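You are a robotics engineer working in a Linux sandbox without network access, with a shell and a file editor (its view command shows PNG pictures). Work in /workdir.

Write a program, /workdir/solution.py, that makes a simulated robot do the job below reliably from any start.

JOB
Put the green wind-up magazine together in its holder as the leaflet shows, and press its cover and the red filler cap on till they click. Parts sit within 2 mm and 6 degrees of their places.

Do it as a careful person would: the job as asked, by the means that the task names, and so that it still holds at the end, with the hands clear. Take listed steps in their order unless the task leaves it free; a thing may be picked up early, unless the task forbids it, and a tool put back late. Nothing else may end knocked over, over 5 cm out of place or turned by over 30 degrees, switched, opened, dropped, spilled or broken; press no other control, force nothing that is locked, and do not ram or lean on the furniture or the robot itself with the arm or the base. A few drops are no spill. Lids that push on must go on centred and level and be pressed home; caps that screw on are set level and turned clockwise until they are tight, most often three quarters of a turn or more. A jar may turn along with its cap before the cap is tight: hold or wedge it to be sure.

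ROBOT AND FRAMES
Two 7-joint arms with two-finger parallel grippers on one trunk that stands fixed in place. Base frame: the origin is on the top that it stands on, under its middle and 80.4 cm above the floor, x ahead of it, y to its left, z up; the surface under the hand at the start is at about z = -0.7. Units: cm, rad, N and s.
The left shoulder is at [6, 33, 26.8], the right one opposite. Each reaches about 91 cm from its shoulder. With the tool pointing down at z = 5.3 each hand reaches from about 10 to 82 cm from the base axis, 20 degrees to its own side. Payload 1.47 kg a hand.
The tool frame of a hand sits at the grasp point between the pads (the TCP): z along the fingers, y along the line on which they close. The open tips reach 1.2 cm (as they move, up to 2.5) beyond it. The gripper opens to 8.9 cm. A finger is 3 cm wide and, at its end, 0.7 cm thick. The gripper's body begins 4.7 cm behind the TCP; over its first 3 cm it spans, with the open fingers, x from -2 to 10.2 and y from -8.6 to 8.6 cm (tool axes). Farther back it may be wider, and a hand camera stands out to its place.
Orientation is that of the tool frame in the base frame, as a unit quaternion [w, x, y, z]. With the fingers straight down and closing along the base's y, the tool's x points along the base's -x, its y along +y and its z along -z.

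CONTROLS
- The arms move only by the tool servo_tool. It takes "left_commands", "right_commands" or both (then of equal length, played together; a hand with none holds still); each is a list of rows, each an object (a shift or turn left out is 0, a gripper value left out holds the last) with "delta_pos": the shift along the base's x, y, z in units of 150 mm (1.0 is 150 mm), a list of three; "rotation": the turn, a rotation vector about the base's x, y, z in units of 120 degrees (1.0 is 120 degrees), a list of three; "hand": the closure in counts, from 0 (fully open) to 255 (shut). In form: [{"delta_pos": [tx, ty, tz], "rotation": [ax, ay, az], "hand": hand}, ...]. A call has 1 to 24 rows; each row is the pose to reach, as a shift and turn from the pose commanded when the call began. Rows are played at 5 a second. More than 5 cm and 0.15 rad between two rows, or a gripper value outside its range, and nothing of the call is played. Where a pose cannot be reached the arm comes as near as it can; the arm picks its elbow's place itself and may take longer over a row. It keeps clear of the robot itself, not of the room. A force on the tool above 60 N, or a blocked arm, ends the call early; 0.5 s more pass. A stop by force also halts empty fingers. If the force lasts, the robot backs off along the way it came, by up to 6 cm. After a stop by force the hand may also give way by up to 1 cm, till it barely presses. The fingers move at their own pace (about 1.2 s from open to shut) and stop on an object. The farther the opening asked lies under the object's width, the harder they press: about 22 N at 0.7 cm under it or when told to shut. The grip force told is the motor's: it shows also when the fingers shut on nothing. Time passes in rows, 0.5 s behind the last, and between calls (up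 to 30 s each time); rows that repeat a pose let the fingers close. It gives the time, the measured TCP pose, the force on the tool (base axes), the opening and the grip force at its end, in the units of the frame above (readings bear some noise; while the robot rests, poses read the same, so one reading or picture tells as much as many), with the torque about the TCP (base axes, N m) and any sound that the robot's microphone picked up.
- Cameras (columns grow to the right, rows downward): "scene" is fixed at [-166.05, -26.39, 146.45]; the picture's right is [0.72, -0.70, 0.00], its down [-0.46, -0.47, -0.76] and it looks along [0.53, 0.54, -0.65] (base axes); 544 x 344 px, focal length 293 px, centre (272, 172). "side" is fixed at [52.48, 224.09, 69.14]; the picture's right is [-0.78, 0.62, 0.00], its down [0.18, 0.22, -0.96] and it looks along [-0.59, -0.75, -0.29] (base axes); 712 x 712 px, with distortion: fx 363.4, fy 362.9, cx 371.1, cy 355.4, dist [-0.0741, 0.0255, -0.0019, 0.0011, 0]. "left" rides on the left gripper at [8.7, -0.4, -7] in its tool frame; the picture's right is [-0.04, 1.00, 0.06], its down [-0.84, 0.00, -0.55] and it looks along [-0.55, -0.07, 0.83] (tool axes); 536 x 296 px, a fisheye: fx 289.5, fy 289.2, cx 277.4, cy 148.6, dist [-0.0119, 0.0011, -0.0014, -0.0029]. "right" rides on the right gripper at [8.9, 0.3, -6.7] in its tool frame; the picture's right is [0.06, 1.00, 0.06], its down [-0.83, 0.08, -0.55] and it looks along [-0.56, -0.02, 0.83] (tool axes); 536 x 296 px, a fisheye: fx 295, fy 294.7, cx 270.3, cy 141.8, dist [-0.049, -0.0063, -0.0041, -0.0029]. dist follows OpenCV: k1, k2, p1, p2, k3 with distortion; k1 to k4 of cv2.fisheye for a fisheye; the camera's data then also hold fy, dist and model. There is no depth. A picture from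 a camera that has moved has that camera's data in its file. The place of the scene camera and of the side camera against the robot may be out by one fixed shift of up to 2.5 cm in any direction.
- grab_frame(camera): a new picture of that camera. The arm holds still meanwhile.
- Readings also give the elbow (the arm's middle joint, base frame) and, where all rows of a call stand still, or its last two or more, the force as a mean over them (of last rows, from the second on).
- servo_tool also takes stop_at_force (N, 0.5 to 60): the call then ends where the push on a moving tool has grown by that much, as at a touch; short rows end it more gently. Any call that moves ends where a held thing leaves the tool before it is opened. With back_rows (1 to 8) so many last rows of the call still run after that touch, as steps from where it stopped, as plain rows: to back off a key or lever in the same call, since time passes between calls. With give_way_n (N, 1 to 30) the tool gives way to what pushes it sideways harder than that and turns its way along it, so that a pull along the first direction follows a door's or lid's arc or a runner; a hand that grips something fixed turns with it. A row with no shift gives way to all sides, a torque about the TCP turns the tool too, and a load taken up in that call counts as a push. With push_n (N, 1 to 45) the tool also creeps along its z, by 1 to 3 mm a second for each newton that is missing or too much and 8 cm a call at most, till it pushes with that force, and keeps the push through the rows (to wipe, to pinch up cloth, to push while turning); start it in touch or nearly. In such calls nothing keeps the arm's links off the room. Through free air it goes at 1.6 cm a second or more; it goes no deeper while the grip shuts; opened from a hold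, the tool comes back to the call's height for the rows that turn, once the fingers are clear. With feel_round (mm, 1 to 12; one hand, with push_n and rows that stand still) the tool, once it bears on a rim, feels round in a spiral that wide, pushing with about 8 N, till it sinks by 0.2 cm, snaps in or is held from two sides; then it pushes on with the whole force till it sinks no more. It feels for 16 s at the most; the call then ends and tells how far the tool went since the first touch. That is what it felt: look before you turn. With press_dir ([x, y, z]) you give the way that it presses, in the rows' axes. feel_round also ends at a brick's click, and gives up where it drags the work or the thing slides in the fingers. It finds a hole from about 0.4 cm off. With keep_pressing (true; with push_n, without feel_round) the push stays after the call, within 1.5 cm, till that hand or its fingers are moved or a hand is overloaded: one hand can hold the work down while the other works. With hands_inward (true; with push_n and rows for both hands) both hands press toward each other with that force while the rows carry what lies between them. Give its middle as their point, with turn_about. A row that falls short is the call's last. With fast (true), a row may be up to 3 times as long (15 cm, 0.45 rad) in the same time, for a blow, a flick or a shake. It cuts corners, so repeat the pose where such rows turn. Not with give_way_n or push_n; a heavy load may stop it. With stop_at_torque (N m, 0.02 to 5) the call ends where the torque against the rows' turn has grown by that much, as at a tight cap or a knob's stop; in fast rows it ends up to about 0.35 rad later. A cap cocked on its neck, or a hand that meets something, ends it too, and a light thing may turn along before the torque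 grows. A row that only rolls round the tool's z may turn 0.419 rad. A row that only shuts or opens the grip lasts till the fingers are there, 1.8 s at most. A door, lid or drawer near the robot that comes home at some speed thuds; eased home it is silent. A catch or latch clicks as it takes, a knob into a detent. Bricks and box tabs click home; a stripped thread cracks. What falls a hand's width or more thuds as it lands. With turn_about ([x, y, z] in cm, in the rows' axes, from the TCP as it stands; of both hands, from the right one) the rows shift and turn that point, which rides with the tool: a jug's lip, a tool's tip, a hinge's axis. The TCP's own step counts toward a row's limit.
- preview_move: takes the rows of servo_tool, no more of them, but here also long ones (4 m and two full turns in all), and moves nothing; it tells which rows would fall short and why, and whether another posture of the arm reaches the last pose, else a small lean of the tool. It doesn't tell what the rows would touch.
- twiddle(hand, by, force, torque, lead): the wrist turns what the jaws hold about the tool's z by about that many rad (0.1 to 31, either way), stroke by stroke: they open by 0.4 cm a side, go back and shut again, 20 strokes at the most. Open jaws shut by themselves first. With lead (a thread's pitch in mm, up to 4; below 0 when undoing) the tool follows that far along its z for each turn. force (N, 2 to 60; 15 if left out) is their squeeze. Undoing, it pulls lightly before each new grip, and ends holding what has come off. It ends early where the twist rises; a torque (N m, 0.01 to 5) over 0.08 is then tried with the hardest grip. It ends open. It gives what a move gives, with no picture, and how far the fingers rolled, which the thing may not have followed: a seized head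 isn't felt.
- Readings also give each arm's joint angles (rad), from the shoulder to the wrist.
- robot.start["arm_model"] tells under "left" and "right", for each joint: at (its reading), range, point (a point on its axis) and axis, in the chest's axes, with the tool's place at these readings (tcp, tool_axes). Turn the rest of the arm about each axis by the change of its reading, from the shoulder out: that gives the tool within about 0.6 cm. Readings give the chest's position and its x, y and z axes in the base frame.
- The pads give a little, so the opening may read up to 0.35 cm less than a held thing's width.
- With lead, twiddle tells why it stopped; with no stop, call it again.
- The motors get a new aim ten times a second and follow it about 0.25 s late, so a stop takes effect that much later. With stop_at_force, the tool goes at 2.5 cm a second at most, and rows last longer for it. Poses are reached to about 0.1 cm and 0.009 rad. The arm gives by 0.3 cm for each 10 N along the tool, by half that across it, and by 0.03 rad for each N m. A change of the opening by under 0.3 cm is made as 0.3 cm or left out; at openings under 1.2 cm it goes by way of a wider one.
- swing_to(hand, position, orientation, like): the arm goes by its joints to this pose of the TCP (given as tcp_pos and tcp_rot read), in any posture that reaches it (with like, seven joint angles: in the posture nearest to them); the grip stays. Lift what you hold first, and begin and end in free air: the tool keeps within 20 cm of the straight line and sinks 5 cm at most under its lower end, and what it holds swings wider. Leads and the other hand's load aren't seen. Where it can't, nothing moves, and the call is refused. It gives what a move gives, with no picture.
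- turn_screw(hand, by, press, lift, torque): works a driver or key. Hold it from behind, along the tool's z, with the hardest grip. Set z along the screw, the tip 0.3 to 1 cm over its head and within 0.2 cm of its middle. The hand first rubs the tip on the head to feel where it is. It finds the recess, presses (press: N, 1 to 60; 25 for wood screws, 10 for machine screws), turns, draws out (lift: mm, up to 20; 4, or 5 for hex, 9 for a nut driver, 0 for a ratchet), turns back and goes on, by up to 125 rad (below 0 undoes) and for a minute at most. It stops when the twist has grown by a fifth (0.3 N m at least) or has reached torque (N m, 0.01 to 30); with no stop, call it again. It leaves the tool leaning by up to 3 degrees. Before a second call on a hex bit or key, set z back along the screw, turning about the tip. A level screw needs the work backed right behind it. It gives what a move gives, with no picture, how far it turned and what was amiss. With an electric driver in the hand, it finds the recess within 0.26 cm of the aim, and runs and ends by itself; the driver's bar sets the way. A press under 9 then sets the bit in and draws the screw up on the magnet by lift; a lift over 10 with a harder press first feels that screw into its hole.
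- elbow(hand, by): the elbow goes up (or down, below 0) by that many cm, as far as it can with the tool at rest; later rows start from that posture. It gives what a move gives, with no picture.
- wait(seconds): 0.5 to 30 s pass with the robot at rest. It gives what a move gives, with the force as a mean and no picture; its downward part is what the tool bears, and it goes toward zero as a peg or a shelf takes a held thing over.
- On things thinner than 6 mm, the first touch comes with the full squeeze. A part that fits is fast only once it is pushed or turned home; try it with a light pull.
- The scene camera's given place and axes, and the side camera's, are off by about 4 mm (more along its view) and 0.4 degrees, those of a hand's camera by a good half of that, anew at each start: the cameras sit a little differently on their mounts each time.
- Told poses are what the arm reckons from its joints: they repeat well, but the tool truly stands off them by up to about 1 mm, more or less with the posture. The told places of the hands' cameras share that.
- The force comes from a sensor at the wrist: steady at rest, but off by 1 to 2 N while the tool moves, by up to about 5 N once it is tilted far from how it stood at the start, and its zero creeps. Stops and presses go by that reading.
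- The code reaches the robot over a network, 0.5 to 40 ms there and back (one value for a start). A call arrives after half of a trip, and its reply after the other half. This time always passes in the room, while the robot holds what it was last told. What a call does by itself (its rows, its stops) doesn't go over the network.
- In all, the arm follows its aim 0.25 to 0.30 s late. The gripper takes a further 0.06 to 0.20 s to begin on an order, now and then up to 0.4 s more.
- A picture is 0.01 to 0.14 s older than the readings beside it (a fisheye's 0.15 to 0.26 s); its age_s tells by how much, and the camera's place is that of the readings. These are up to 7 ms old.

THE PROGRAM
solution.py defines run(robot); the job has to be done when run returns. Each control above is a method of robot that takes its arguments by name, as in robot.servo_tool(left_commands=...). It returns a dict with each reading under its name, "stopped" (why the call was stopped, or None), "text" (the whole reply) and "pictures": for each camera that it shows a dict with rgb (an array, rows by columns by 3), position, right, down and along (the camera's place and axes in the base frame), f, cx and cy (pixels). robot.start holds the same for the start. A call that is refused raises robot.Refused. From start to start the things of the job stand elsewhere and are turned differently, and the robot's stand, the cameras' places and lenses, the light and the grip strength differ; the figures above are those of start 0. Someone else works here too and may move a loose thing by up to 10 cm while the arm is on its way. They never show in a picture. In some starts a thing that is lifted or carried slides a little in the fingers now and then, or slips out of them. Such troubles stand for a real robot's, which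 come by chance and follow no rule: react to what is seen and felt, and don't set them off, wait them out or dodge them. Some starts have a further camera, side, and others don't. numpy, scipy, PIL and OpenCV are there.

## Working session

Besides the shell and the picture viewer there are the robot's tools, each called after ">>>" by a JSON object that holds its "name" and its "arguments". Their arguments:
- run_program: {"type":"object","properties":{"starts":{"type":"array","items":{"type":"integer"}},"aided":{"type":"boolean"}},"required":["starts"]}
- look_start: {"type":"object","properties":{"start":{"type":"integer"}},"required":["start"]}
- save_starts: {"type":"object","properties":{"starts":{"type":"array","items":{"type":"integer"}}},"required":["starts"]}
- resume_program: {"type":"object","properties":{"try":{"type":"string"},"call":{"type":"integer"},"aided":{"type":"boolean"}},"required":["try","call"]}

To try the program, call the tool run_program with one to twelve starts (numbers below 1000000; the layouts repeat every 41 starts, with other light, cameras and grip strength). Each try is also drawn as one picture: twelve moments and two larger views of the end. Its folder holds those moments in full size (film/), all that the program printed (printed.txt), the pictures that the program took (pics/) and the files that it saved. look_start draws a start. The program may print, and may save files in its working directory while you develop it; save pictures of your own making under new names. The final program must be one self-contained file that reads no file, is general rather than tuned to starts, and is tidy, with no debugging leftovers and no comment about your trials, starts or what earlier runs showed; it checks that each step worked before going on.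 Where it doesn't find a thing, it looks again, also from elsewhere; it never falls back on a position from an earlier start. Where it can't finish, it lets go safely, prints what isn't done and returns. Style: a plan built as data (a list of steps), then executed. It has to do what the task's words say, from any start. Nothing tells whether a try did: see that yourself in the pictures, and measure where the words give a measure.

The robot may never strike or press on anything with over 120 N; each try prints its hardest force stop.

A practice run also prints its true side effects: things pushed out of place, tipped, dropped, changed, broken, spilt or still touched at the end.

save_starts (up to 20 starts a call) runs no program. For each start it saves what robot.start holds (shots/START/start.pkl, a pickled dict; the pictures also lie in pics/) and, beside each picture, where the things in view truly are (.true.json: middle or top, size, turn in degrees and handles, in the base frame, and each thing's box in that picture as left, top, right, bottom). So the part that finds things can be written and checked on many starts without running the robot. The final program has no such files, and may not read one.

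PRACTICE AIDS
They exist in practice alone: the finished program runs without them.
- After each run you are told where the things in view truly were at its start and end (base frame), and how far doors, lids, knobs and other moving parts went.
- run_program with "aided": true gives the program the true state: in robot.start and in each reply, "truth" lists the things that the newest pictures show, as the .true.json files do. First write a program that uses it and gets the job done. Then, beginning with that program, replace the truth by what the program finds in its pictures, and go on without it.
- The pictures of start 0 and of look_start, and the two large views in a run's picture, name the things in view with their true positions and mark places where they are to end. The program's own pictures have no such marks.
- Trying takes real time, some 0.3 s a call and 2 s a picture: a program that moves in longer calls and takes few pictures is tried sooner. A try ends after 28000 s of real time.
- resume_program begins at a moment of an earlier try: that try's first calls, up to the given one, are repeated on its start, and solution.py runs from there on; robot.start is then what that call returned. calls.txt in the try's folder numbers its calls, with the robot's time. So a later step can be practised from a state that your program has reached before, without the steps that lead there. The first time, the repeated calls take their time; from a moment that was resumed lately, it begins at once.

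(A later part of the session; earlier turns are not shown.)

```bash
mkdir -p /workdir/dev && cd /workdir && cat > dev/layouts.py <<'E'
import json,glob,pickle,numpy as np,cv2,os
def truth(s):
    T={}
    for f in glob.glob(f'/workdir/shots/{s}/pics/*.true.json'):
        for t in json.load(open(f))['things']: T[t['name']]=t
    return T
if __name__=='__main__':
    S=sorted(int(x) for x in os.listdir('shots'))
    names=set()
    tiles=[]
    col={'green magazine shell':(0,160,0),'green magazine cover':(0,255,0),'red filler cap':(0,0,255),'orange feed tube':(0,128,255),'ballast weight':(60,60,60),'feed gear':(255,0,0),'idler gear':(255,128,0),'spring drum':(255,0,255),'winding wheel':(128,0,128)}
    for s in S:
        T=truth(s); names|=set(T)
        d=pickle.load(open(f'shots/{s}/start.pkl','rb'))
        sh=T.get('green magazine shell',{}); lf=T.get('magazine leaflet',{})
        print(s,sh.get('centre'),sh.get('size'),sh.get('yaw'),'|',lf.get('centre'),lf.get('yaw'),'|',np.round(d['left_tcp_pos']),np.round(d['right_tcp_pos']),[n.split()[-2] for n in col if n not in T],[n for n in col if n in T and T[n]['tilt']],d['pictures']['right']['rgb'].shape[:2],round(d['pictures']['right']['f']))
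        im=np.full((330,480,3),255,np.uint8)
        P=lambda x,y:(int(240-(y-10)*3),int(290-x*3))
        for n,t in T.items():
            c=t.get('centre') or t.get('top'); a=np.radians(t['yaw']);R=np.array([[np.cos(a),-np.sin(a)],[np.sin(a),np.cos(a)]])
            q=[P(*(np.array(c[:2])+R@(np.array(k)*t['size'][:2])/2)) for k in((1,1),(1,-1),(-1,-1),(-1,1))]
            if n in col: cv2.fillPoly(im,[np.array(q)],col[n])
            else:
                cv2.polylines(im,[np.array(q)],True,(0,0,0)); cv2.putText(im,n[:9],P(*c[:2]),0,.35,(0,0,0))
        for y in(33,-33): cv2.circle(im,P(6,y),19,(150,150,150),2)
        cv2.circle(im,P(0,0),9,(150,150,150),2)
        for h in('left','right'): cv2.drawMarker(im,P(*d[h+'_tcp_pos'][:2]),(0,0,200),0,8)
        cv2.putText(im,str(s),(5,20),0,.7,(0,0,0),2); cv2.rectangle(im,(0,0),(479,329),(0,0,0))
        tiles.append(im)
    print(names)
    while len(tiles)%16: tiles.append(tiles[0]*0)
    for k in range(len(tiles)//16):
        cv2.imwrite(f'dev/lay{k}.png',np.vstack([np.hstack(tiles[k*16+r*4:k*16+r*4+4]) for r in range(4)]))
E
python3 dev/layouts.py; python3 -c "import matplotlib" ; python3 -c "import torch"; python3 -c "import sklearn"; python3 -c "import numba"; python3 --version; df -h /workdir
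```

```text
0 [28.9, 9.5, 1.3] [17.3, 5.9, 2.0] -94.0 | [65.5, 4.7, 13.7] -92.0 | [49. 42. 29.] [46. -1. 28.] [] [] (296, 536) 295
1 [26.5, 11.8, 1.5] [16.7, 5.7, 1.9] -88.0 | [60.8, 20.3, 12.7] -88.0 | [39. 44. 32.] [46.  1. 34.] [] [] (296, 536) 295
2 [31.1, 18.3, 1.7] [16.6, 5.7, 1.9] -95.0 | [62.5, 9.9, 13.3] -94.0 | [36. 30. 33.] [ 38. -10.  33.] [] [] (296, 536) 290
3 [27.7, 12.1, 1.9] [17.6, 6.0, 2.0] -84.0 | [62.0, 17.3, 13.9] -83.0 | [37. 28. 31.] [46. -3. 35.] [] [] (296, 536) 297
4 [27.7, -7.0, 1.0] [16.9, 5.8, 1.9] -48.0 | [54.8, 16.1, 12.7] -47.0 | [44. 14. 26.] [ 42. -19.  24.] ['ballast'] [] (296, 536) 300
5 [28.1, 9.3, 1.2] [17.5, 6.0, 2.0] -94.0 | [65.0, 14.8, 13.4] -91.0 | [36. 29. 33.] [38. -9. 34.] [] [] (296, 536) 301
6 [30.2, 7.4, 1.3] [18.4, 6.3, 2.1] -93.0 | [65.4, 4.7, 12.7] -93.0 | [40. 47. 35.] [46. -2. 27.] [] [] (296, 536) 285
7 None None None | None None | [19. 71. 32.] [46.  2. 31.] ['magazine'] [] (296, 536) 300
8 [30.2, 6.3, 1.5] [16.6, 5.7, 1.9] -91.0 | [65.2, 10.2, 13.5] -92.0 | [35. 30. 35.] [46. -4. 24.] [] [] (296, 536) 301
9 [29.9, 2.4, 1.5] [17.0, 5.8, 2.2] -97.0 | [63.2, -4.2, 13.8] -99.0 | [38. 40. 32.] [46.  7. 25.] [] [] (296, 536) 296
10 [26.9, 12.9, 1.6] [18.3, 6.3, 2.1] -87.0 | [62.5, 13.0, 13.3] -89.0 | [42. 51. 26.] [39.  5. 30.] [] [] (296, 536) 274
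11 [31.5, 33.9, 1.3] [15.6, 5.3, 1.9] -95.0 | [62.2, 31.5, 11.0] -96.0 | [34. 47. 26.] [46.  2. 32.] [] [] (296, 536) 276
12 [33.7, 33.8, 1.5] [16.8, 5.7, 1.9] -95.0 | None None | [ 7. 73. 26.] [46.  8. 28.] [] [] (296, 536) 286
13 [28.8, 10.9, 1.8] [16.3, 5.6, 1.9] -88.0 | [62.0, 14.2, 14.0] -88.0 | [39. 26. 28.] [39. -6. 28.] [] [] (296, 536) 280
14 [27.3, 7.7, 1.2] [17.4, 5.9, 2.0] -94.0 | [63.2, 5.1, 12.4] -94.0 | [43. 17. 25.] [ 43. -18.  25.] [] [] (296, 536) 300
15 [20.5, 8.5, 0.9] [18.2, 6.2, 2.0] -95.0 | [55.7, 8.2, 12.0] -95.0 | [42. 32. 29.] [ 38. -11.  34.] [] [] (296, 536) 274
16 [25.9, 6.7, 1.4] [15.4, 5.2, 1.8] -86.0 | [57.9, 10.6, 12.8] -87.0 | [47. 42. 33.] [55. -2. 25.] [] [] (296, 536) 293
17 [25.1, 3.0, 1.6] [17.1, 5.8, 2.0] -96.0 | [54.6, -3.2, 13.6] -95.0 | [45. 28. 25.] [ 49. -12.  25.] [] [] (296, 536) 282
18 [27.1, 7.3, 0.9] [16.5, 5.6, 1.9] -84.0 | [60.8, 9.7, 11.9] -85.0 | [43. 18. 29.] [ 37. -12.  32.] [] [] (296, 536) 293
19 [27.9, 7.0, 1.4] [17.8, 6.1, 2.0] -93.0 | [61.0, 7.3, 13.2] -90.0 | [38. 26. 32.] [ 45. -13.  27.] [] [] (296, 536) 272
20 [32.4, 33.6, 1.4] [17.7, 6.1, 1.9] -94.0 | [68.4, 36.0, 14.2] -93.0 | [40. 50. 29.] [46.  8. 28.] [] [] (296, 536) 307
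21 [30.0, 2.0, 1.3] [17.8, 6.1, 2.0] -93.0 | [66.2, 2.6, 14.1] -93.0 | [40. 24. 33.] [ 37. -12.  34.] [] [] (296, 536) 265
22 [27.0, 3.0, 1.4] [17.3, 5.9, 2.0] -86.0 | [64.5, 1.8, 12.7] -87.0 | [44. 46. 25.] [51. -3. 29.] [] [] (296, 536) 302
23 [26.3, 8.2, 1.9] [18.2, 6.2, 2.2] -89.0 | [64.3, 3.2, 14.9] -90.0 | [40. 50. 26.] [46.  8. 27.] [] [] (296, 536) 281
24 [20.4, 7.9, 1.3] [15.5, 5.3, 2.0] -85.0 | [48.3, 10.4, 12.4] -88.0 | [37. 12. 32.] [ 42. -19.  24.] [] [] (296, 536) 295
25 [30.0, 9.7, 1.7] [16.4, 5.6, 1.9] -87.0 | [60.1, 9.4, 12.8] -80.0 | [47. 44. 25.] [46.  3. 32.] [] [] (296, 536) 276
26 [33.5, 14.2, 1.7] [18.0, 6.1, 2.3] -94.0 | [70.7, 15.2, 12.9] -97.0 | [34. 42. 35.] [39.  4. 35.] [] [] (296, 536) 293
27 None None None | [40.7, 15.9, 12.3] -53.0 | [45.  9. 26.] [ 43. -33.  26.] ['magazine'] [] (296, 536) 281
28 [23.6, 9.7, 1.4] [16.3, 5.6, 1.9] -86.0 | [54.9, 13.8, 12.3] -87.0 | [47. 44. 26.] [39. -7. 30.] [] [] (296, 536) 274
29 None None None | [47.4, 14.6, 12.8] -46.0 | [39.  5. 28.] [ 55. -33.  22.] ['magazine'] [] (296, 536) 295
30 [19.4, 5.0, 1.8] [16.7, 5.7, 2.2] -88.0 | [56.4, -2.5, 12.5] -93.0 | [42. 48. 26.] [39.  3. 32.] [] [] (296, 536) 280
31 None None None | None None | [ 7. 73. 31.] [46.  6. 25.] ['magazine'] [] (296, 536) 288
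32 [28.6, 3.4, 1.7] [17.5, 6.0, 2.0] -89.0 | [65.0, 5.2, 14.1] -88.0 | [37. 12. 31.] [ 43. -16.  27.] [] [] (296, 536) 289
33 [22.6, 10.0, 1.6] [16.9, 5.7, 1.9] -90.0 | [58.8, 10.2, 14.9] -90.0 | [44. 37. 26.] [53. -3. 24.] [] [] (296, 536) 299
34 [22.5, 12.8, 1.4] [17.3, 5.9, 2.2] -84.0 | [58.9, 14.3, 13.9] -83.0 | [34. 44. 35.] [39.  4. 35.] [] [] (296, 536) 292
35 None None None | None None | [ 7. 73. 31.] [39.  4. 34.] ['magazine'] [] (296, 536) 286
36 [31.4, 3.6, 0.9] [17.3, 5.9, 2.0] -95.0 | [68.0, -2.6, 13.5] -96.0 | [41. 22. 27.] [38. -9. 32.] [] [] (296, 536) 297
37 [21.5, 8.1, 1.3] [17.4, 5.9, 2.0] -85.0 | [56.6, 11.4, 14.3] -85.0 | [39. 25. 28.] [38. -9. 32.] [] [] (296, 536) 278
38 [27.2, 1.9, 1.7] [18.3, 6.3, 2.1] -87.0 | [63.2, 3.9, 12.7] -87.0 | [41. 21. 33.] [ 42. -20.  25.] [] [] (296, 536) 295
39 [23.4, 8.6, 1.2] [17.9, 6.1, 2.0] -90.0 | [59.8, 8.7, 13.8] -90.0 | [46. 26. 24.] [ 38. -10.  30.] [] [] (296, 536) 277
40 [28.5, -0.6, 1.5] [17.8, 6.1, 1.9] -87.0 | [65.1, -0.4, 14.3] -88.0 | [40. 23. 31.] [ 37. -14.  34.] [] [] (296, 536) 300
41 [28.9, 9.5, 1.3] [17.3, 5.9, 2.0] -94.0 | [65.5, 4.7, 13.7] -92.0 | [36. 37. 33.] [39. -4. 28.] [] [] (296, 536) 290
42 [26.5, 11.8, 1.5] [16.7, 5.7, 1.9] -88.0 | [60.8, 20.3, 12.7] -88.0 | [36. 34. 31.] [46. -2. 26.] [] [] (296, 536) 287
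82 [28.9, 9.5, 1.3] [17.3, 5.9, 2.0] -94.0 | [65.5, 4.7, 13.7] -92.0 | [44. 47. 30.] [46. -2. 28.] [] [] (296, 536) 285
83 [26.5, 11.8, 1.5] [16.7, 5.7, 1.9] -88.0 | [60.8, 20.3, 12.7] -88.0 | [49. 42. 32.] [46.  2. 32.] [] [] (296, 536) 291
{'brass thumb nut', 'black clamp nut', 'target rail', 'spring drum', 'black crank', 'loader leaflet', 'grey loader cover', 'feed gear', 'magazine leaflet', 'red filler cap', 'pen pot', 'winding wheel', 'blue loader body', 'ballast weight', 'wooden roof', 'yellow pellet bottle', 'orange feed tube', 'green magazine cover', 'idler gear', 'green magazine shell'}
Python 3.13.15
Filesystem      Size  Used Avail Use% Mounted on
/dev/vda        252G  1.6G   80G   2% /Traceback (most recent call last):
  File "<string>", line 1, in <module>
    import matplotlib
ModuleNotFoundError: No module named 'matplotlib'
Traceback (most recent call last):
  File "<string>", line 1, in <module>
    import torch
ModuleNotFoundError: No module named 'torch'
Traceback (most recent call last):
  File "<string>", line 1, in <module>
    import sklearn
ModuleNotFoundError: No module named 'sklearn'
Traceback (most recent call last):
  File "<string>", line 1, in <module>
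    import numba
ModuleNotFoundError: No module named 'numba'
```

View /workdir/dev/lay0.png

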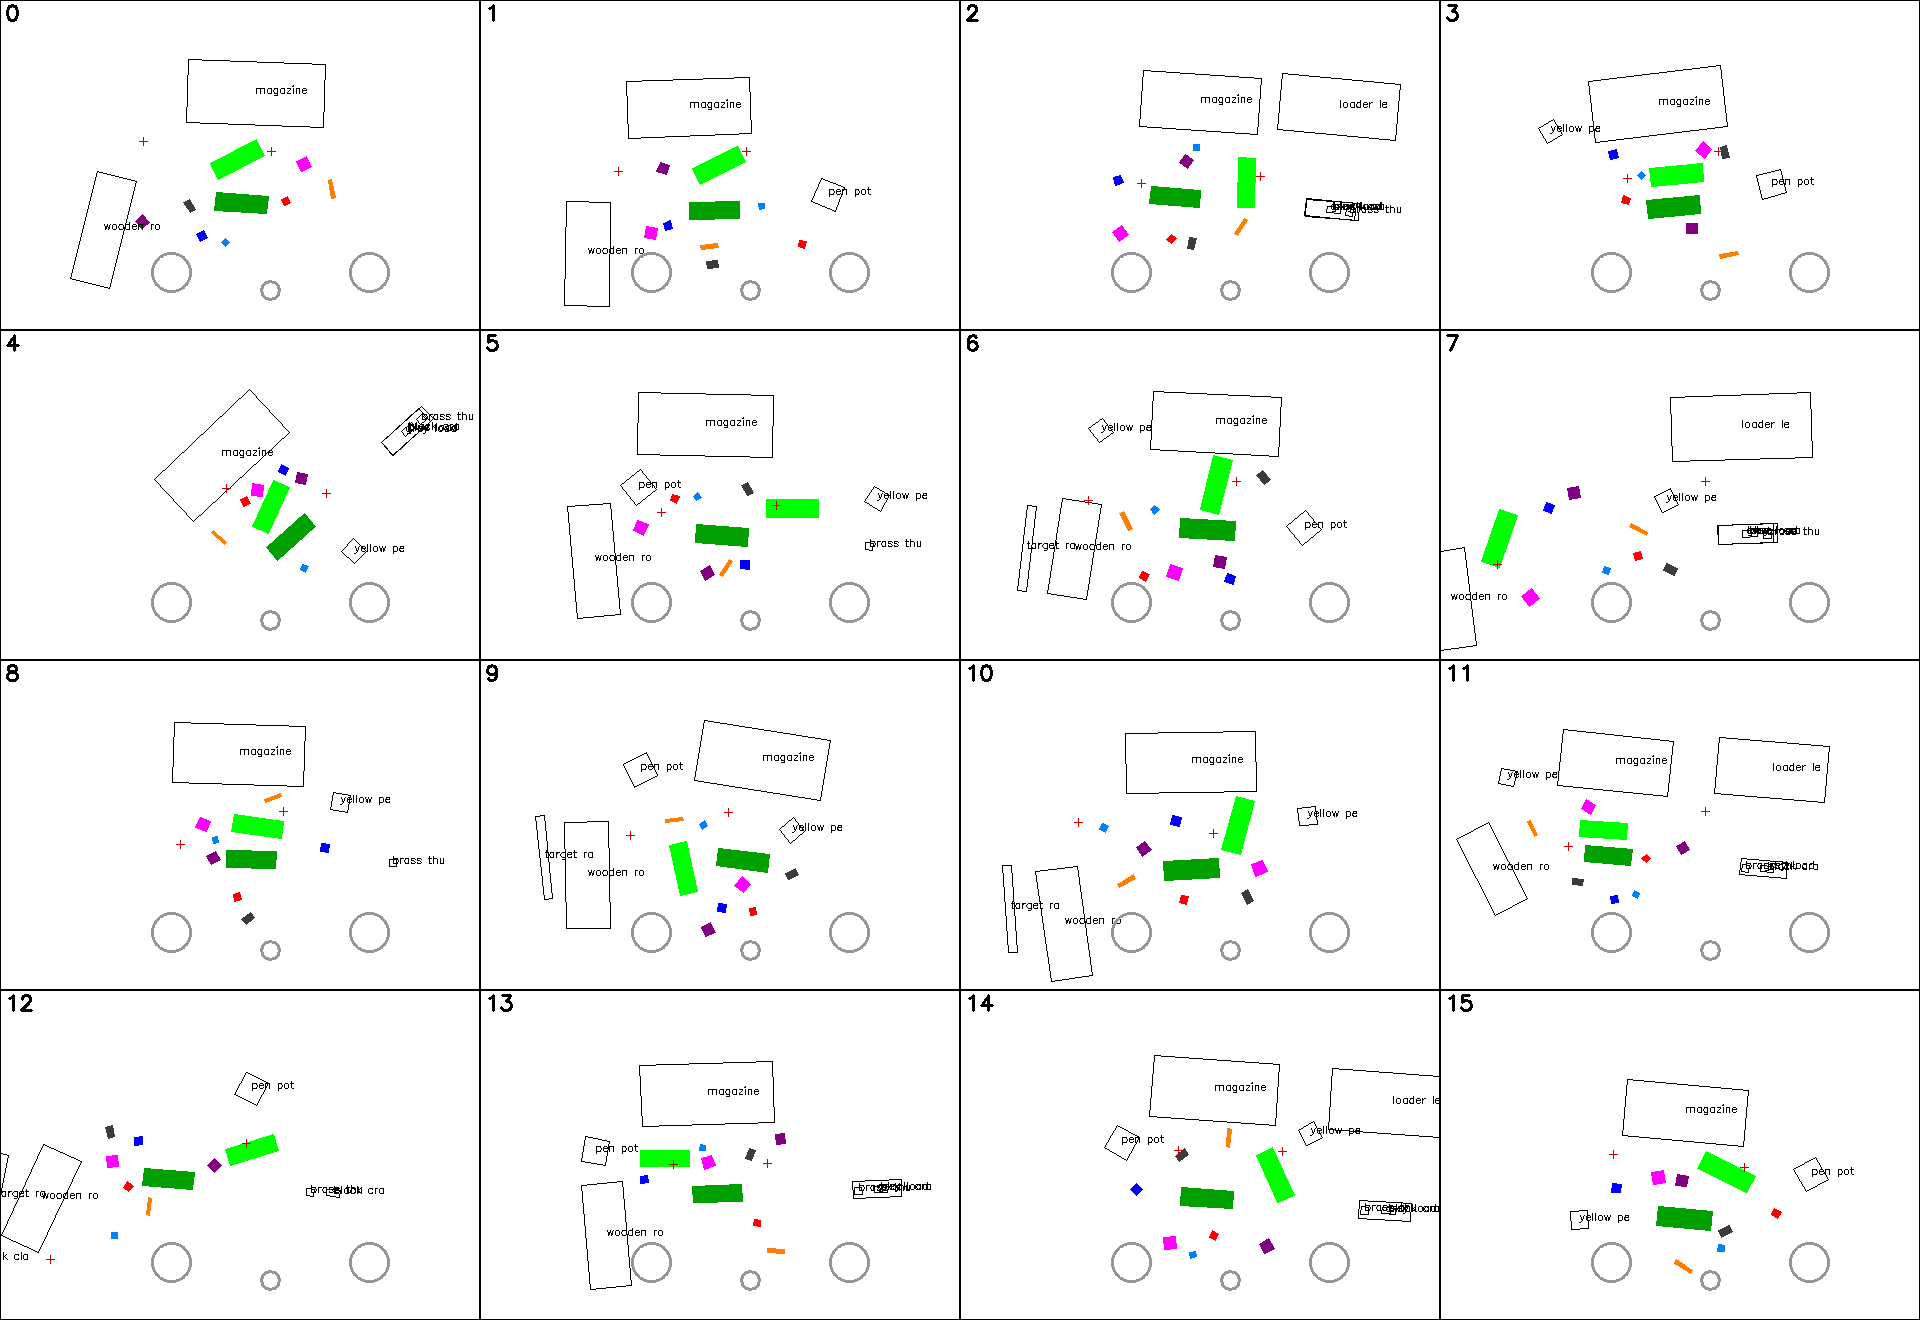

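View /workdir/dev/lay1.png

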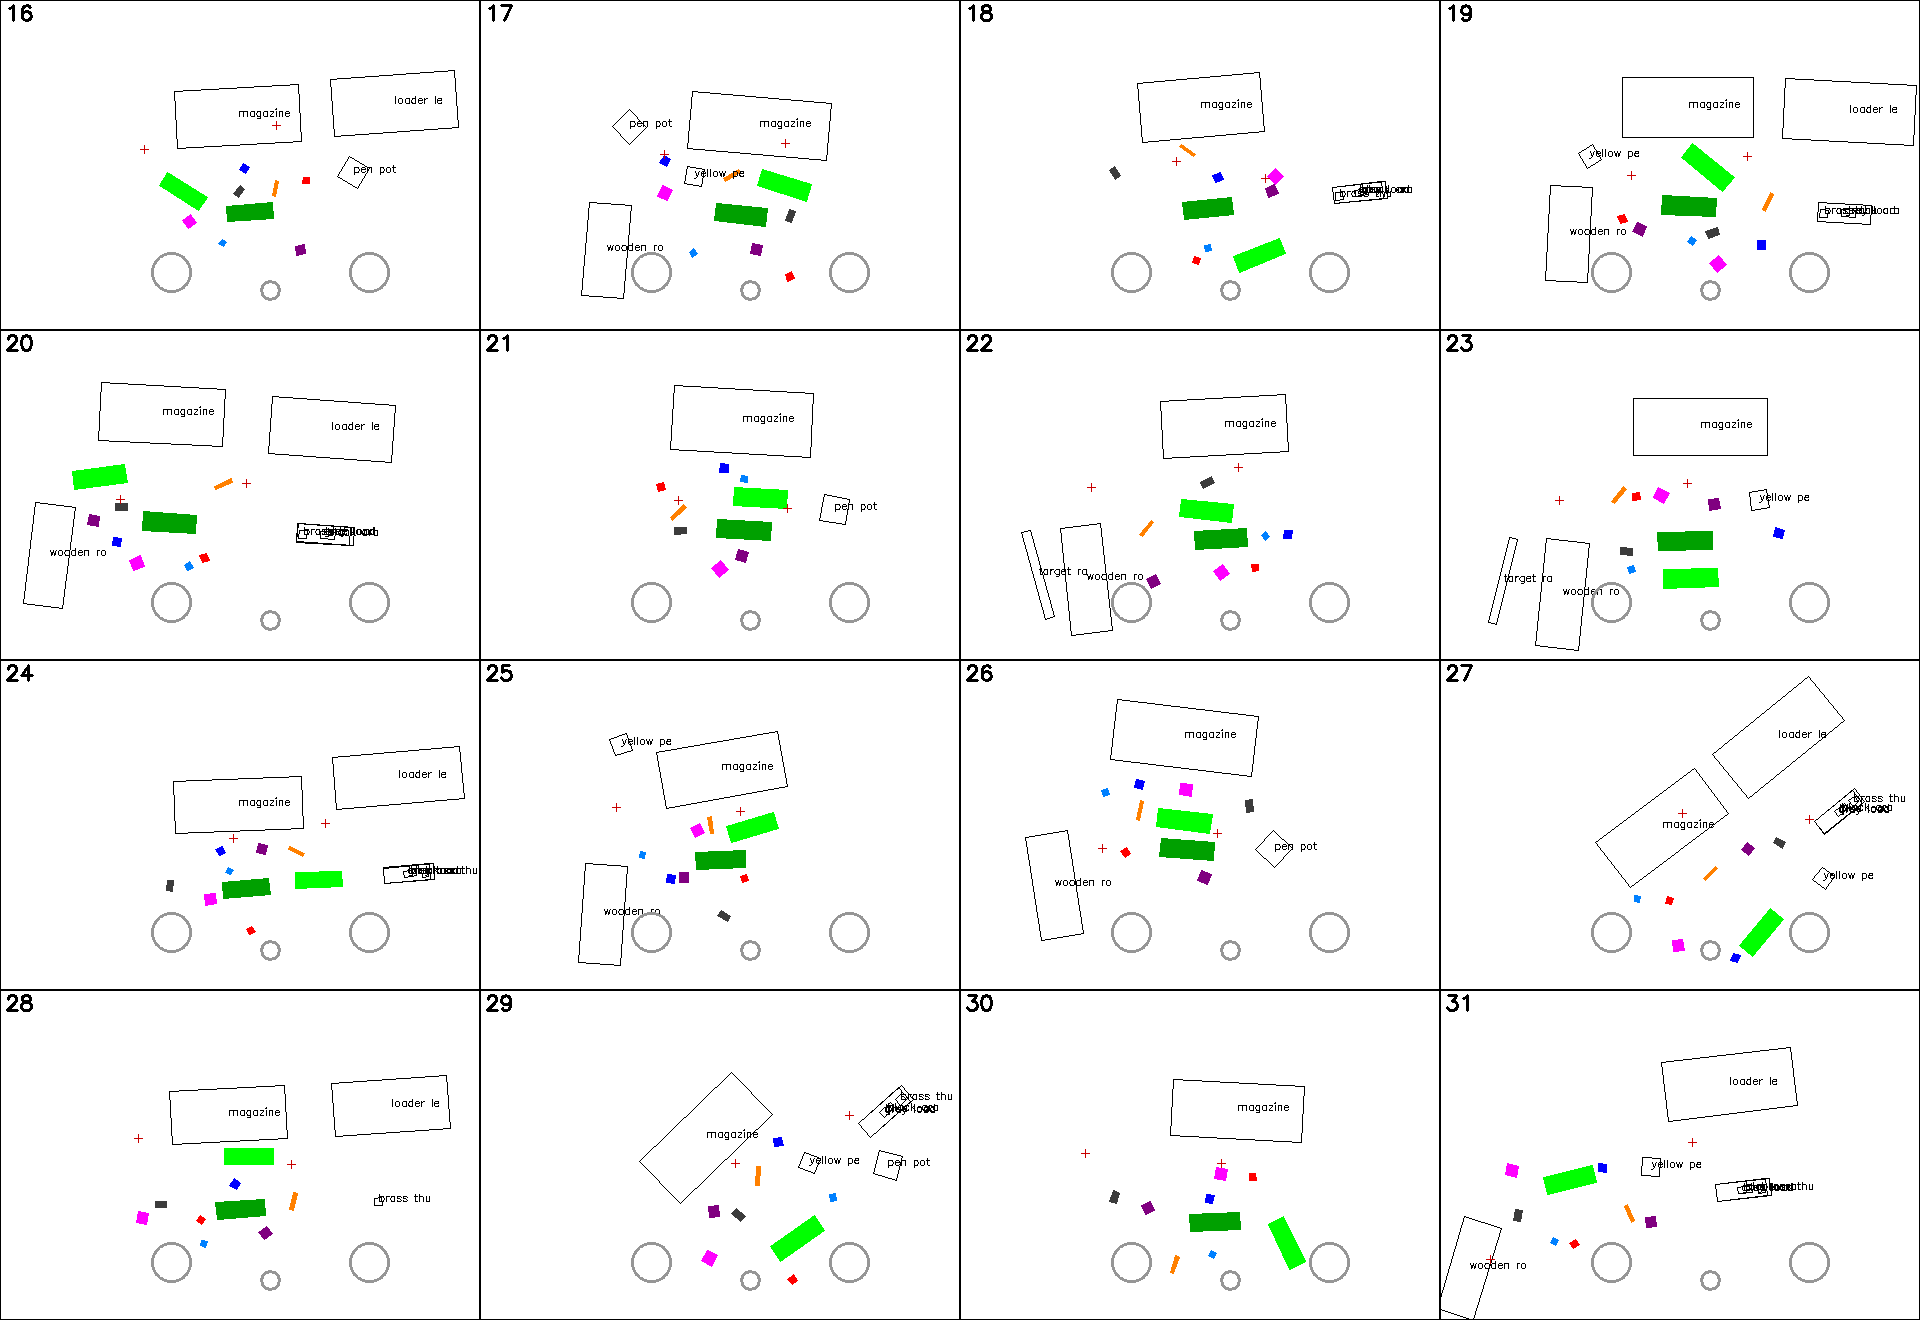

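View /workdir/dev/lay2.png

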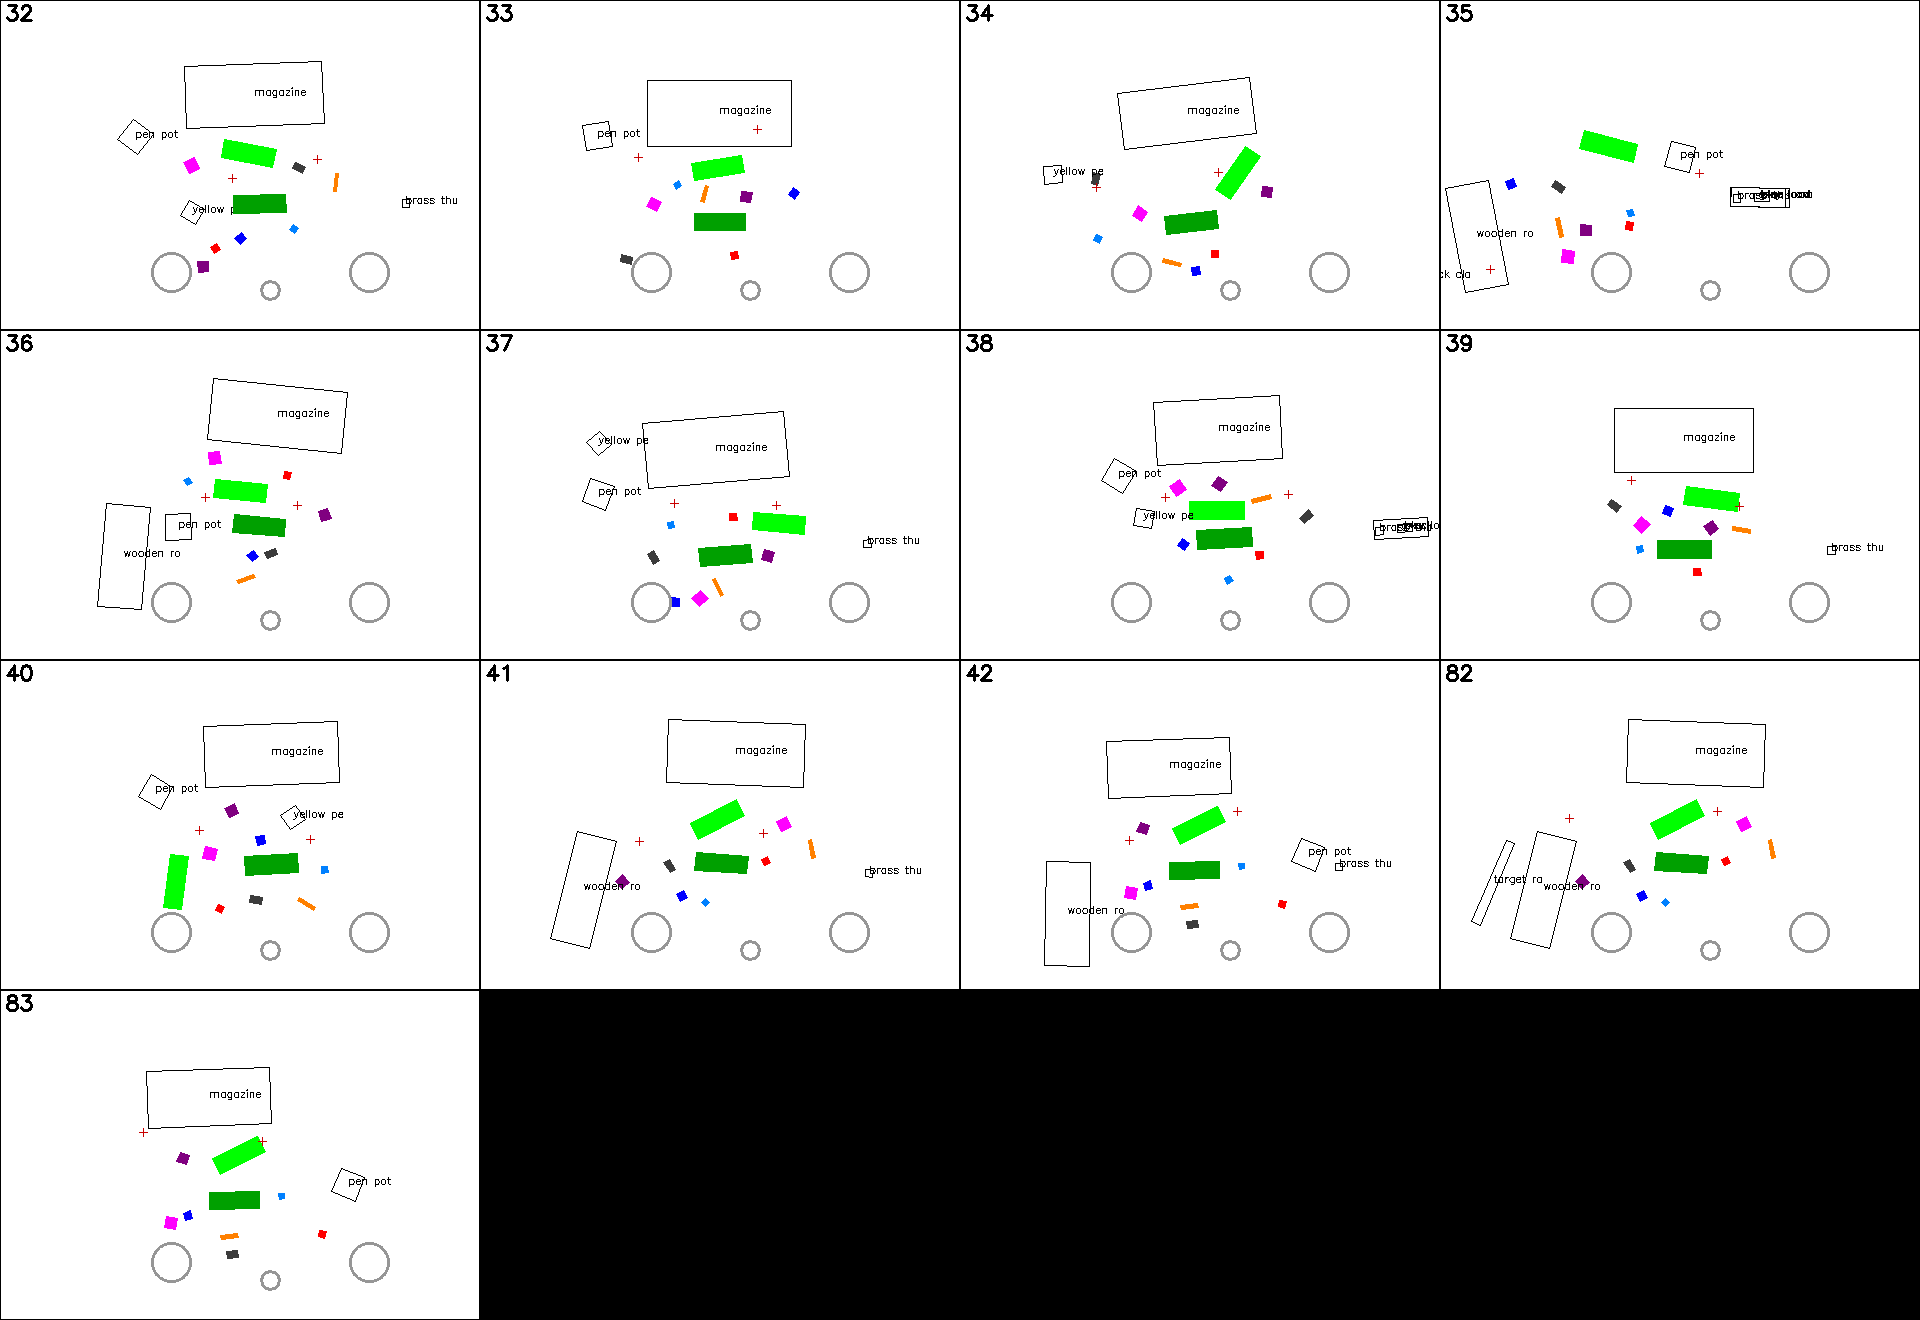

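```bash
cd /workdir && cat > dev/base0.py <<'E'
import numpy as np, cv2, pickle, time
from scipy.spatial.transform import Rotation as Rot

def q2R(q): return Rot.from_quat([q[1],q[2],q[3],q[0]]).as_matrix()
def R2q(R):
    q=Rot.from_matrix(R).as_quat(); return [float(q[3]),float(q[0]),float(q[1]),float(q[2])]
DOWN=np.diag([-1.,1,-1])
def Rz(a): return Rot.from_rotvec([0,0,a]).as_matrix()
def Ry(a): return Rot.from_rotvec([0,a,0]).as_matrix()
def down(yaw=0,pitch=0): return Rz(yaw)@Ry(pitch)@DOWN

class Bot:
    def __init__(s,robot):
        s.r=robot; s.last=robot.start
        s.cmd={h:(np.array(s.last[h+'_tcp_pos'],float),q2R(s.last[h+'_tcp_rot'])) for h in('left','right')}
        s.T={}; s.note(robot.start); s.n=0
    def note(s,o):
        if 'left_tcp_pos' in o: s.last=o
        t=o.get('truth')
        if t:
            if isinstance(t,dict): t=t.get('things',[])
            for x in t: s.T[x['name']]=x
    def pose(s,h): return np.array(s.last[h+'_tcp_pos'],float),q2R(s.last[h+'_tcp_rot'])
    def move(s,h,p=None,R=None,hand=None,step=4.,hold=0,**kw):
        p0,R0=s.cmd[h]
        p=p0 if p is None else np.array(p,float); R=R0 if R is None else R
        rv=Rot.from_matrix(R@R0.T).as_rotvec()
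        n=max(1,int(np.ceil(max(np.linalg.norm(p-p0)/step,np.linalg.norm(rv)/.14))))
        fr=list(np.arange(1,n+1)/n)+[1.]*hold; f0=0
        while fr:
            ch,fr=fr[:24],fr[24:]
            rows=[dict(delta_pos=list((p-p0)*(f-f0)/15),rotation=list(rv*(f-f0)/np.radians(120)),**({} if hand is None else {'hand':hand})) for f in ch]
            o=s.r.servo_tool(**{h+'_commands':rows},**kw); s.note(o); f0=ch[-1]
            if o['stopped']:
                print('STOP',o['stopped']); s.cmd[h]=s.pose(h); return o
        s.cmd[h]=(p,R)
        e=np.linalg.norm(s.pose(h)[0]-p)
        if e>.3: print('short',h,p,s.pose(h)[0],o['text'][:300])
        return o
    def shot(s,h,name):
        o=s.r.grab_frame(camera=h); s.note(o)
        pic=o['pictures'][h]
        pickle.dump(dict(pic=pic,read={k:v for k,v in s.last.items() if k!='pictures'},T=dict(s.T),hand=h),open(f'{name}.pkl','wb'))
        cv2.imwrite(f'{name}.png',pic['rgb'][...,::-1])
        return o
E
cat dev/base0.py > solution.py; cat >> solution.py <<'E'
def run(robot):
    b=Bot(robot)
    print(dir(robot))
    print(robot.start['truth'] if 'truth' in robot.start else None)
    cam={}
    for h in('left','right'):
        p,R=b.pose(h); c=robot.start['pictures'][h]
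        cam[h]=(R.T@(c['position']-p),R.T@c['along'])
    def look(h,tgt,d,R,name):
        p=np.array(tgt)-R@cam[h][1]*d-R@cam[h][0]
        o=b.move(h,p,R,hold=1); 
        return o,b.shot(h,name)
    lf=b.T['magazine leaflet']; c=np.array(lf['centre'])
    b.move('right',[35,0,32])
    o,g=look('right',c,42,down(0,-.35),'leaf_all')
    print(o.keys(),o['pictures'].keys(),o['text']); print(g.keys(),g['text'])
    k=0
    for up in(7,-1,-8):
        for dy in ((12,0,-12) if up!=-1 else (-12,0,12)):
            look('right',c+[up*.7,dy,up],22,down(0,-.35),f'leaf{k}');k+=1
    b.move('right',[35,0,25],down())
    sh=np.array(b.T['green magazine shell']['centre'])
    look('right',sh,40,down(0,.55),'top40')
    look('right',sh,20,down(0,.55),'shell_top')
    look('right',sh,17,down(0,0),'shell_obl')
    for n in('green magazine cover','spring drum','red filler cap','orange feed tube'):
        c=np.array(b.T[n]['centre'])
        b.move('right',b.cmd['right'][0]+[0,0,5])
        look('right',c,17,down(0,.5),n.split()[-1]+'_top')
        look('right',c,17,down(0,0),n.split()[-1]+'_obl')
    b.move('right',[35,-25,25],down())
    b.move('left',[35,30,25],down())
    for n in('ballast weight','feed gear','idler gear','winding wheel'):
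        c=np.array(b.T[n]['centre'])
        b.move('left',b.cmd['left'][0]+[0,0,5])
        look('left',c,17,down(-.5,.5),n.split()[0]+'_top')
        look('left',c,17,down(-.5,0),n.split()[0]+'_obl')
E
```

```text
(no output)
```

>>> {"name": "run_program", "arguments": {"starts": [0], "aided": true}}

```text
start 0: the program ran to its end; ended at 63 s after 70 calls; force stops 0; side effects: none; picture: runs/005_start0/film.png
truly, at the start (base frame, cm): winding wheel middle [22.8, 42.6, 0.3], turned 41.0 degrees; spring drum middle [42.0, -11.4, 0.3], turned 115.0 degrees; idler gear middle [15.8, 14.8, 0.3], turned -50.0 degrees; feed gear middle [18.0, 22.6, 0.3], turned -149.0 degrees; orange feed tube middle [33.7, -20.6, 0.3], turned -168.0 degrees; ballast weight middle [28.0, 26.7, 0.3], turned -146.0 degrees; green magazine cover middle [43.5, 10.9, 0.1], turned -63.0 degrees; red filler cap middle [29.6, -5.3, 0.1], turned -64.0 degrees; magazine leaflet middle [65.5, 4.7, 13.7], turned -92.0 degrees; green magazine shell middle [28.9, 9.5, 1.3], turned -94.0 degrees; wooden roof middle [20.1, 55.5, 1.3], turned -14.0 degrees
truly, at the end (base frame, cm): winding wheel middle [22.8, 42.6, 0.3], turned 41.0 degrees; spring drum middle [42.0, -11.4, 0.3], turned 115.0 degrees; idler gear middle [15.8, 14.8, 0.3], turned -50.0 degrees; feed gear middle [18.0, 22.6, 0.3], turned -149.0 degrees; orange feed tube middle [33.7, -20.6, 0.3], turned -168.0 degrees; ballast weight middle [28.0, 26.7, 0.3], turned -146.0 degrees; green magazine cover middle [43.5, 10.9, 0.1], turned -63.0 degrees; red filler cap middle [29.6, -5.3, 0.1], turned -64.0 degrees; wooden roof middle [20.1, 55.5, 1.3], turned -14.0 degrees; brass thumb nut middle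 [25.5, -39.7, 4.6], turned -94.0 degrees; target rail middle [22.4, 72.3, 0.0], turned -23.0 degrees; black crank middle [25.4, -47.6, 5.2], turned -94.0 degrees; grey loader cover middle [25.5, -46.4, 3.4], turned -94.0 degrees; blue loader body middle [25.4, -47.0, 2.9], turned -94.0 degrees; brass thumb nut middle [24.7, -53.1, 4.6], turned -94.0 degrees; green magazine shell middle [28.9, 9.5, 1.3], turned -94.0 degrees
 [19.39, 23.7, 7.1]
left_tcp_rot: [-0.09, 0.246, 0.965, 0.023]
left_contact_force: [-0.1, 0.0, -0.2]
left_wrist_torque: [0.01, 0.0, 0.01]
left_opening: 8.88
left_grip_force: 0.0
left_joint angles: [0.164, -0.829, 0.583, 3.094, 0.496, 1.047, 2.876]
left_elbow: [-12.89, 33.19, 49.
short left [18.23876234 24.32158407 12.3630623 ] [19.38 23.71 12.11] t: 54.9
left_tcp_pos: [19.38, 23.71, 12.11]
left_tcp_rot: [-0.09, 0.246, 0.965, 0.024]
left_contact_force: [0.1, 0.3, -0.2]
left_wrist_torque: [-0.04, 0.03, 0.02]
left_opening: 8.88
left_grip_force: 0.1
left_joint angles: [0.098, -1.016, 0.541, 3.005, 0.442, 1.311, 2.838]
left_elbow: [-16.72, 32.51,
short left [19.07660365 14.8620038   6.79366863] [20.24 14.2   6.56] t: 56.6
left_tcp_pos: [20.24, 14.2, 6.56]
left_tcp_rot: [-0.326, 0.232, 0.913, 0.084]
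left_contact_force: [-0.3, 0.2, 0.0]
left_wrist_torque: [-0.02, -0.03, 0.02]
left_opening: 8.88
left_grip_force: 0.1
left_joint angles: [-1.079, -0.342, 1.85, 2.478, 0.447, 1.323, 3.032]
left_elbow: [5.19, 20.7, 53
short left [16.03876234 16.52158407  7.3630623 ] [17.18 15.84  7.12] t: 58.2
left_tcp_pos: [17.18, 15.84, 7.12]
left_tcp_rot: [-0.09, 0.245, 0.965, 0.022]
left_contact_force: [0.0, 0.1, -0.1]
left_wrist_torque: [-0.02, 0.0, 0.01]
left_opening: 8.88
left_grip_force: 0.1
left_joint angles: [0.061, -0.834, 1.007, 2.941, 0.833, 1.134, 2.936]
left_elbow: [-14.09, 29.81, 4
short left [16.03876234 16.52158407 12.3630623 ] [17.19 15.9  12.2 ] t: 59.1
left_tcp_pos: [17.19, 15.9, 12.2]
left_tcp_rot: [-0.09, 0.245, 0.965, 0.022]
left_contact_force: [0.1, 0.1, -0.1]
left_wrist_torque: [-0.02, 0.01, 0.0]
left_opening: 8.88
left_grip_force: 0.1
left_joint angles: [0.044, -1.016, 0.878, 2.871, 0.737, 1.381, 2.922]
left_elbow: [-17.3, 30.02, 45.
short left [26.07660365 42.6620038   6.79366863] [27.21 42.08  6.55] t: 61.5
left_tcp_pos: [27.21, 42.08, 6.55]
left_tcp_rot: [-0.327, 0.231, 0.913, 0.082]
left_contact_force: [-0.3, 0.1, -0.3]
left_wrist_torque: [0.01, 0.0, 0.01]
left_opening: 8.88
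left_grip_force: 0.1
left_joint angles: [-1.014, 0.003, 0.934, 2.618, -0.391, 1.154, 2.843]
left_elbow: [11.3, 33.51, 5
short left [23.03876234 44.32158407  7.3630623 ] [24.19 43.68  7.1 ] t: 63.1
left_tcp_pos: [24.19, 43.68, 7.1]
left_tcp_rot: [-0.09, 0.248, 0.964, 0.024]
left_contact_force: [-0.1, 0.1, 0.0]
left_wrist_torque: [-0.01, 0.0, 0.01]
left_opening: 8.88
left_grip_force: 0.0
left_joint angles: [-0.785, -0.611, 0.487, 3.032, 0.178, 0.789, 2.115]
left_elbow: [-1.49, 22.1, 53.
```

```bash
cd /workdir/runs/005_start0 && ls | tr '\n' ' '; ls pics | head -20 | tr '\n' ' '; ls pics | wc -l; head -c 1200 printed.txt; echo; grep -n "dict_keys" -A22 printed.txt | cut -c1-500 | head -70; grep -n "^short\|STOP" printed.txt | head -5; head -20 calls.txt
```

```text
ballast_obl.pkl ballast_obl.png ballast_top.pkl ballast_top.png calls.txt cap_obl.pkl cap_obl.png cap_top.pkl cap_top.png cover_obl.pkl cover_obl.png cover_top.pkl cover_top.png drum_obl.pkl drum_obl.png drum_top.pkl drum_top.png feed_obl.pkl feed_obl.png feed_top.pkl feed_top.png film film.png idler_obl.pkl idler_obl.png idler_top.pkl idler_top.png leaf0.pkl leaf0.png leaf1.pkl leaf1.png leaf2.pkl leaf2.png leaf3.pkl leaf3.png leaf4.pkl leaf4.png leaf5.pkl leaf5.png leaf6.pkl leaf6.png leaf7.pkl leaf7.png leaf8.pkl leaf8.png leaf_all.pkl leaf_all.png pics printed.txt shell_obl.pkl shell_obl.png shell_top.pkl shell_top.png solution.py top40.pkl top40.png tube_obl.pkl tube_obl.png tube_top.pkl tube_top.png winding_obl.pkl winding_obl.png winding_top.pkl winding_top.png 000_left.json 000_left.png 000_right.json 000_right.png 000_scene.json 000_scene.png 000_side.json 000_side.png 003_right.json 003_right.png 005_right.json 005_right.png 008_right.json 008_right.png 010_right.json 010_right.png 012_right.json 012_right.png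 014_right.json 014_right.png 66
['Refused', '__class__', '__copy__', '__deepcopy__', '__delattr__', '__dict__', '__dir__', '__doc__', '__eq__', '__firstlineno__', '__format__', '__ge__', '__getattr__', '__getattribute__', '__getstate__', '__gt__', '__hash__', '__init__', '__init_subclass__', '__le__', '__lt__', '__module__', '__ne__', '__new__', '__reduce__', '__reduce_ex__', '__repr__', '__setattr__', '__sizeof__', '__static_attributes__', '__str__', '__subclasshook__', '__weakref__', '_answer', '_n', 'start']
[{'name': 'winding wheel', 'centre': [22.8, 42.6, 0.3], 'size': [3.4, 3.4, 1.8], 'yaw': 41.0, 'tilt': 0, 'foot_top_z': [-0.7, 1.2]}, {'name': 'spring drum', 'centre': [42.0, -11.4, 0.3], 'size': [3.8, 3.8, 1.8], 'yaw': 115.0, 'tilt': 0, 'foot_top_z': [-0.7, 1.2]}, {'name': 'idler gear', 'centre': [15.8, 14.8, 0.3], 'size': [2.0, 2.0, 1.8], 'yaw': -50.0, 'tilt': 0, 'foot_top_z': [-0.7, 1.2]}, {'name': 'feed gear', 'centre': [18.0, 22.6, 0.3], 'size': [2.7, 2.7, 1.8], 'yaw': -149.0, 'tilt': 0, 'foot_top_z': [-0.7, 1.2]}, {'name': 'orange feed tube', 'centre': [33.7, -20.6, 0.3], 'size': [6.0, 1.2, 1.8], 'yaw': -168.0, 'tilt': 0, 'foot_top_z': [-0.7, 1.2]}, {'name': 'ballast weight', 'centre': [28.0, 26.7, 0.
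3:dict_keys(['stopped', 'text', 't', 'left_tcp_pos', 'left_tcp_rot', 'left_contact_force', 'left_wrist_torque', 'left_opening', 'left_grip_force', 'left_joint angles', 'left_elbow', 'right_tcp_pos', 'right_tcp_rot', 'right_contact_force', 'right_wrist_torque', 'right_opening', 'right_grip_force', 'right_joint angles', 'right_elbow', "right joints allow a turn about the tool's z of", 'chest position', 'chest axes', 'truth', 'pictures']) dict_keys([]) t: 2.7
4-left_tcp_pos: [49.39, 42.05, 28.96]
5-left_tcp_rot: [0.0, 0.001, 1.0, 0.001]
6-left_contact_force: [0.0, 0.0, -0.1]
7-left_wrist_torque: [0.0, 0.0, 0.0]
8-left_opening: 8.88
9-left_grip_force: 0.0
10-left_joint angles: [-1.461, -0.311, 1.115, 1.986, 0.286, 1.307, 2.698]
11-left_elbow: [9.89, 25.81, 55.4]
12-right_tcp_pos: [42.43, 5.4, 35.17]
13-right_tcp_rot: [0.171, 0.001, 0.985, -0.001]
14-right_contact_force: [-0.8, -0.1, -0.1]
15-right_wrist_torque: [0.02, -0.12, 0.0]
16-right_opening: 8.88
17-right_grip_force: 0.0
18-right_joint angles: [0.497, -0.005, 0.422, 1.772, -0.295, 1.18, -2.133]
19-right_elbow: [9.0, -28.88, 56.11]
20-right joints allow a turn about the tool's z of: [5.061, -0.873]
21-chest position: [0.02, -0.01, 26.79]
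22-chest axes: [[1.0, 0.0, 0.0], [0.0, 1.0, 0.0], [0.0, 0.0, 1.0]]
23:dict_keys(['stopped', 'text', 'taken', 'truth', 'pictures']) taken
24-short right [63.47945605 16.9576     30.44405907] [60.63 15.43 31.02] t: 4.9
25-left_tcp_pos: [49.4, 42.04, 28.96]
26-left_tcp_rot: [0.0, 0.001, 1.0, 0.001]
27-left_contact_force: [0.1, -0.1, -0.2]
28-left_wrist_torque: [0.01, 0.01, 0.0]
29-left_opening: 8.88
30-left_grip_force: 0.1
31-left_joint angles: [-1.461, -0.311, 1.115, 1.986, 0.286, 1.307, 2.698]
32-left_elbow: [9.89, 25.81, 55.4]
33-r
34-short right [63.47945605  4.9576     30.44405907] [60.67  3.35 31.06] t: 6.6
35-left_tcp_pos: [49.4, 42.03, 28.95]
36-left_tcp_rot: [0.0, 0.001, 1.0, 0.001]
37-left_contact_force: [-0.1, 0.3, 0.3]
38-left_wrist_torque: [-0.03, -0.01, 0.0]
39-left_opening: 8.88
40-left_grip_force: 0.0
41-left_joint angles: [-1.461, -0.309, 1.115, 1.986, 0.286, 1.306, 2.698]
42-left_elbow: [9.89, 25.81, 55.4]
43-
44-short right [63.47945605 -7.0424     30.44405907] [60.75 -8.69 31.02] t: 8.0
45-left_tcp_pos: [49.42, 42.0, 28.95]
24:short right [63.47945605 16.9576     30.44405907] [60.63 15.43 31.02] t: 4.9
34:short right [63.47945605  4.9576     30.44405907] [60.67  3.35 31.06] t: 6.6
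44:short right [63.47945605 -7.0424     30.44405907] [60.75 -8.69 31.02] t: 8.0
54:short right [57.87945605 -7.0424     22.44405907] [55.1  -8.62 23.04] t: 9.4
64:short right [57.87945605  4.9576     22.44405907] [55.06  3.44 23.01] t: 10.9
1 1.4 s servo_tool
2 2.7 s servo_tool
3 2.7 s grab_frame
4 4.9 s servo_tool
5 4.9 s grab_frame
6 6.6 s servo_tool
7 6.7 s grab_frame
8 8.0 s servo_tool
9 8.0 s grab_frame
10 9.4 s servo_tool
11 9.4 s grab_frame
12 10.9 s servo_tool
13 10.9 s grab_frame
14 12.4 s servo_tool
15 12.4 s grab_frame
16 13.8 s servo_tool
17 13.8 s grab_frame
18 15.3 s servo_tool
19 15.4 s grab_frame
20 16.7 s servo_tool
```

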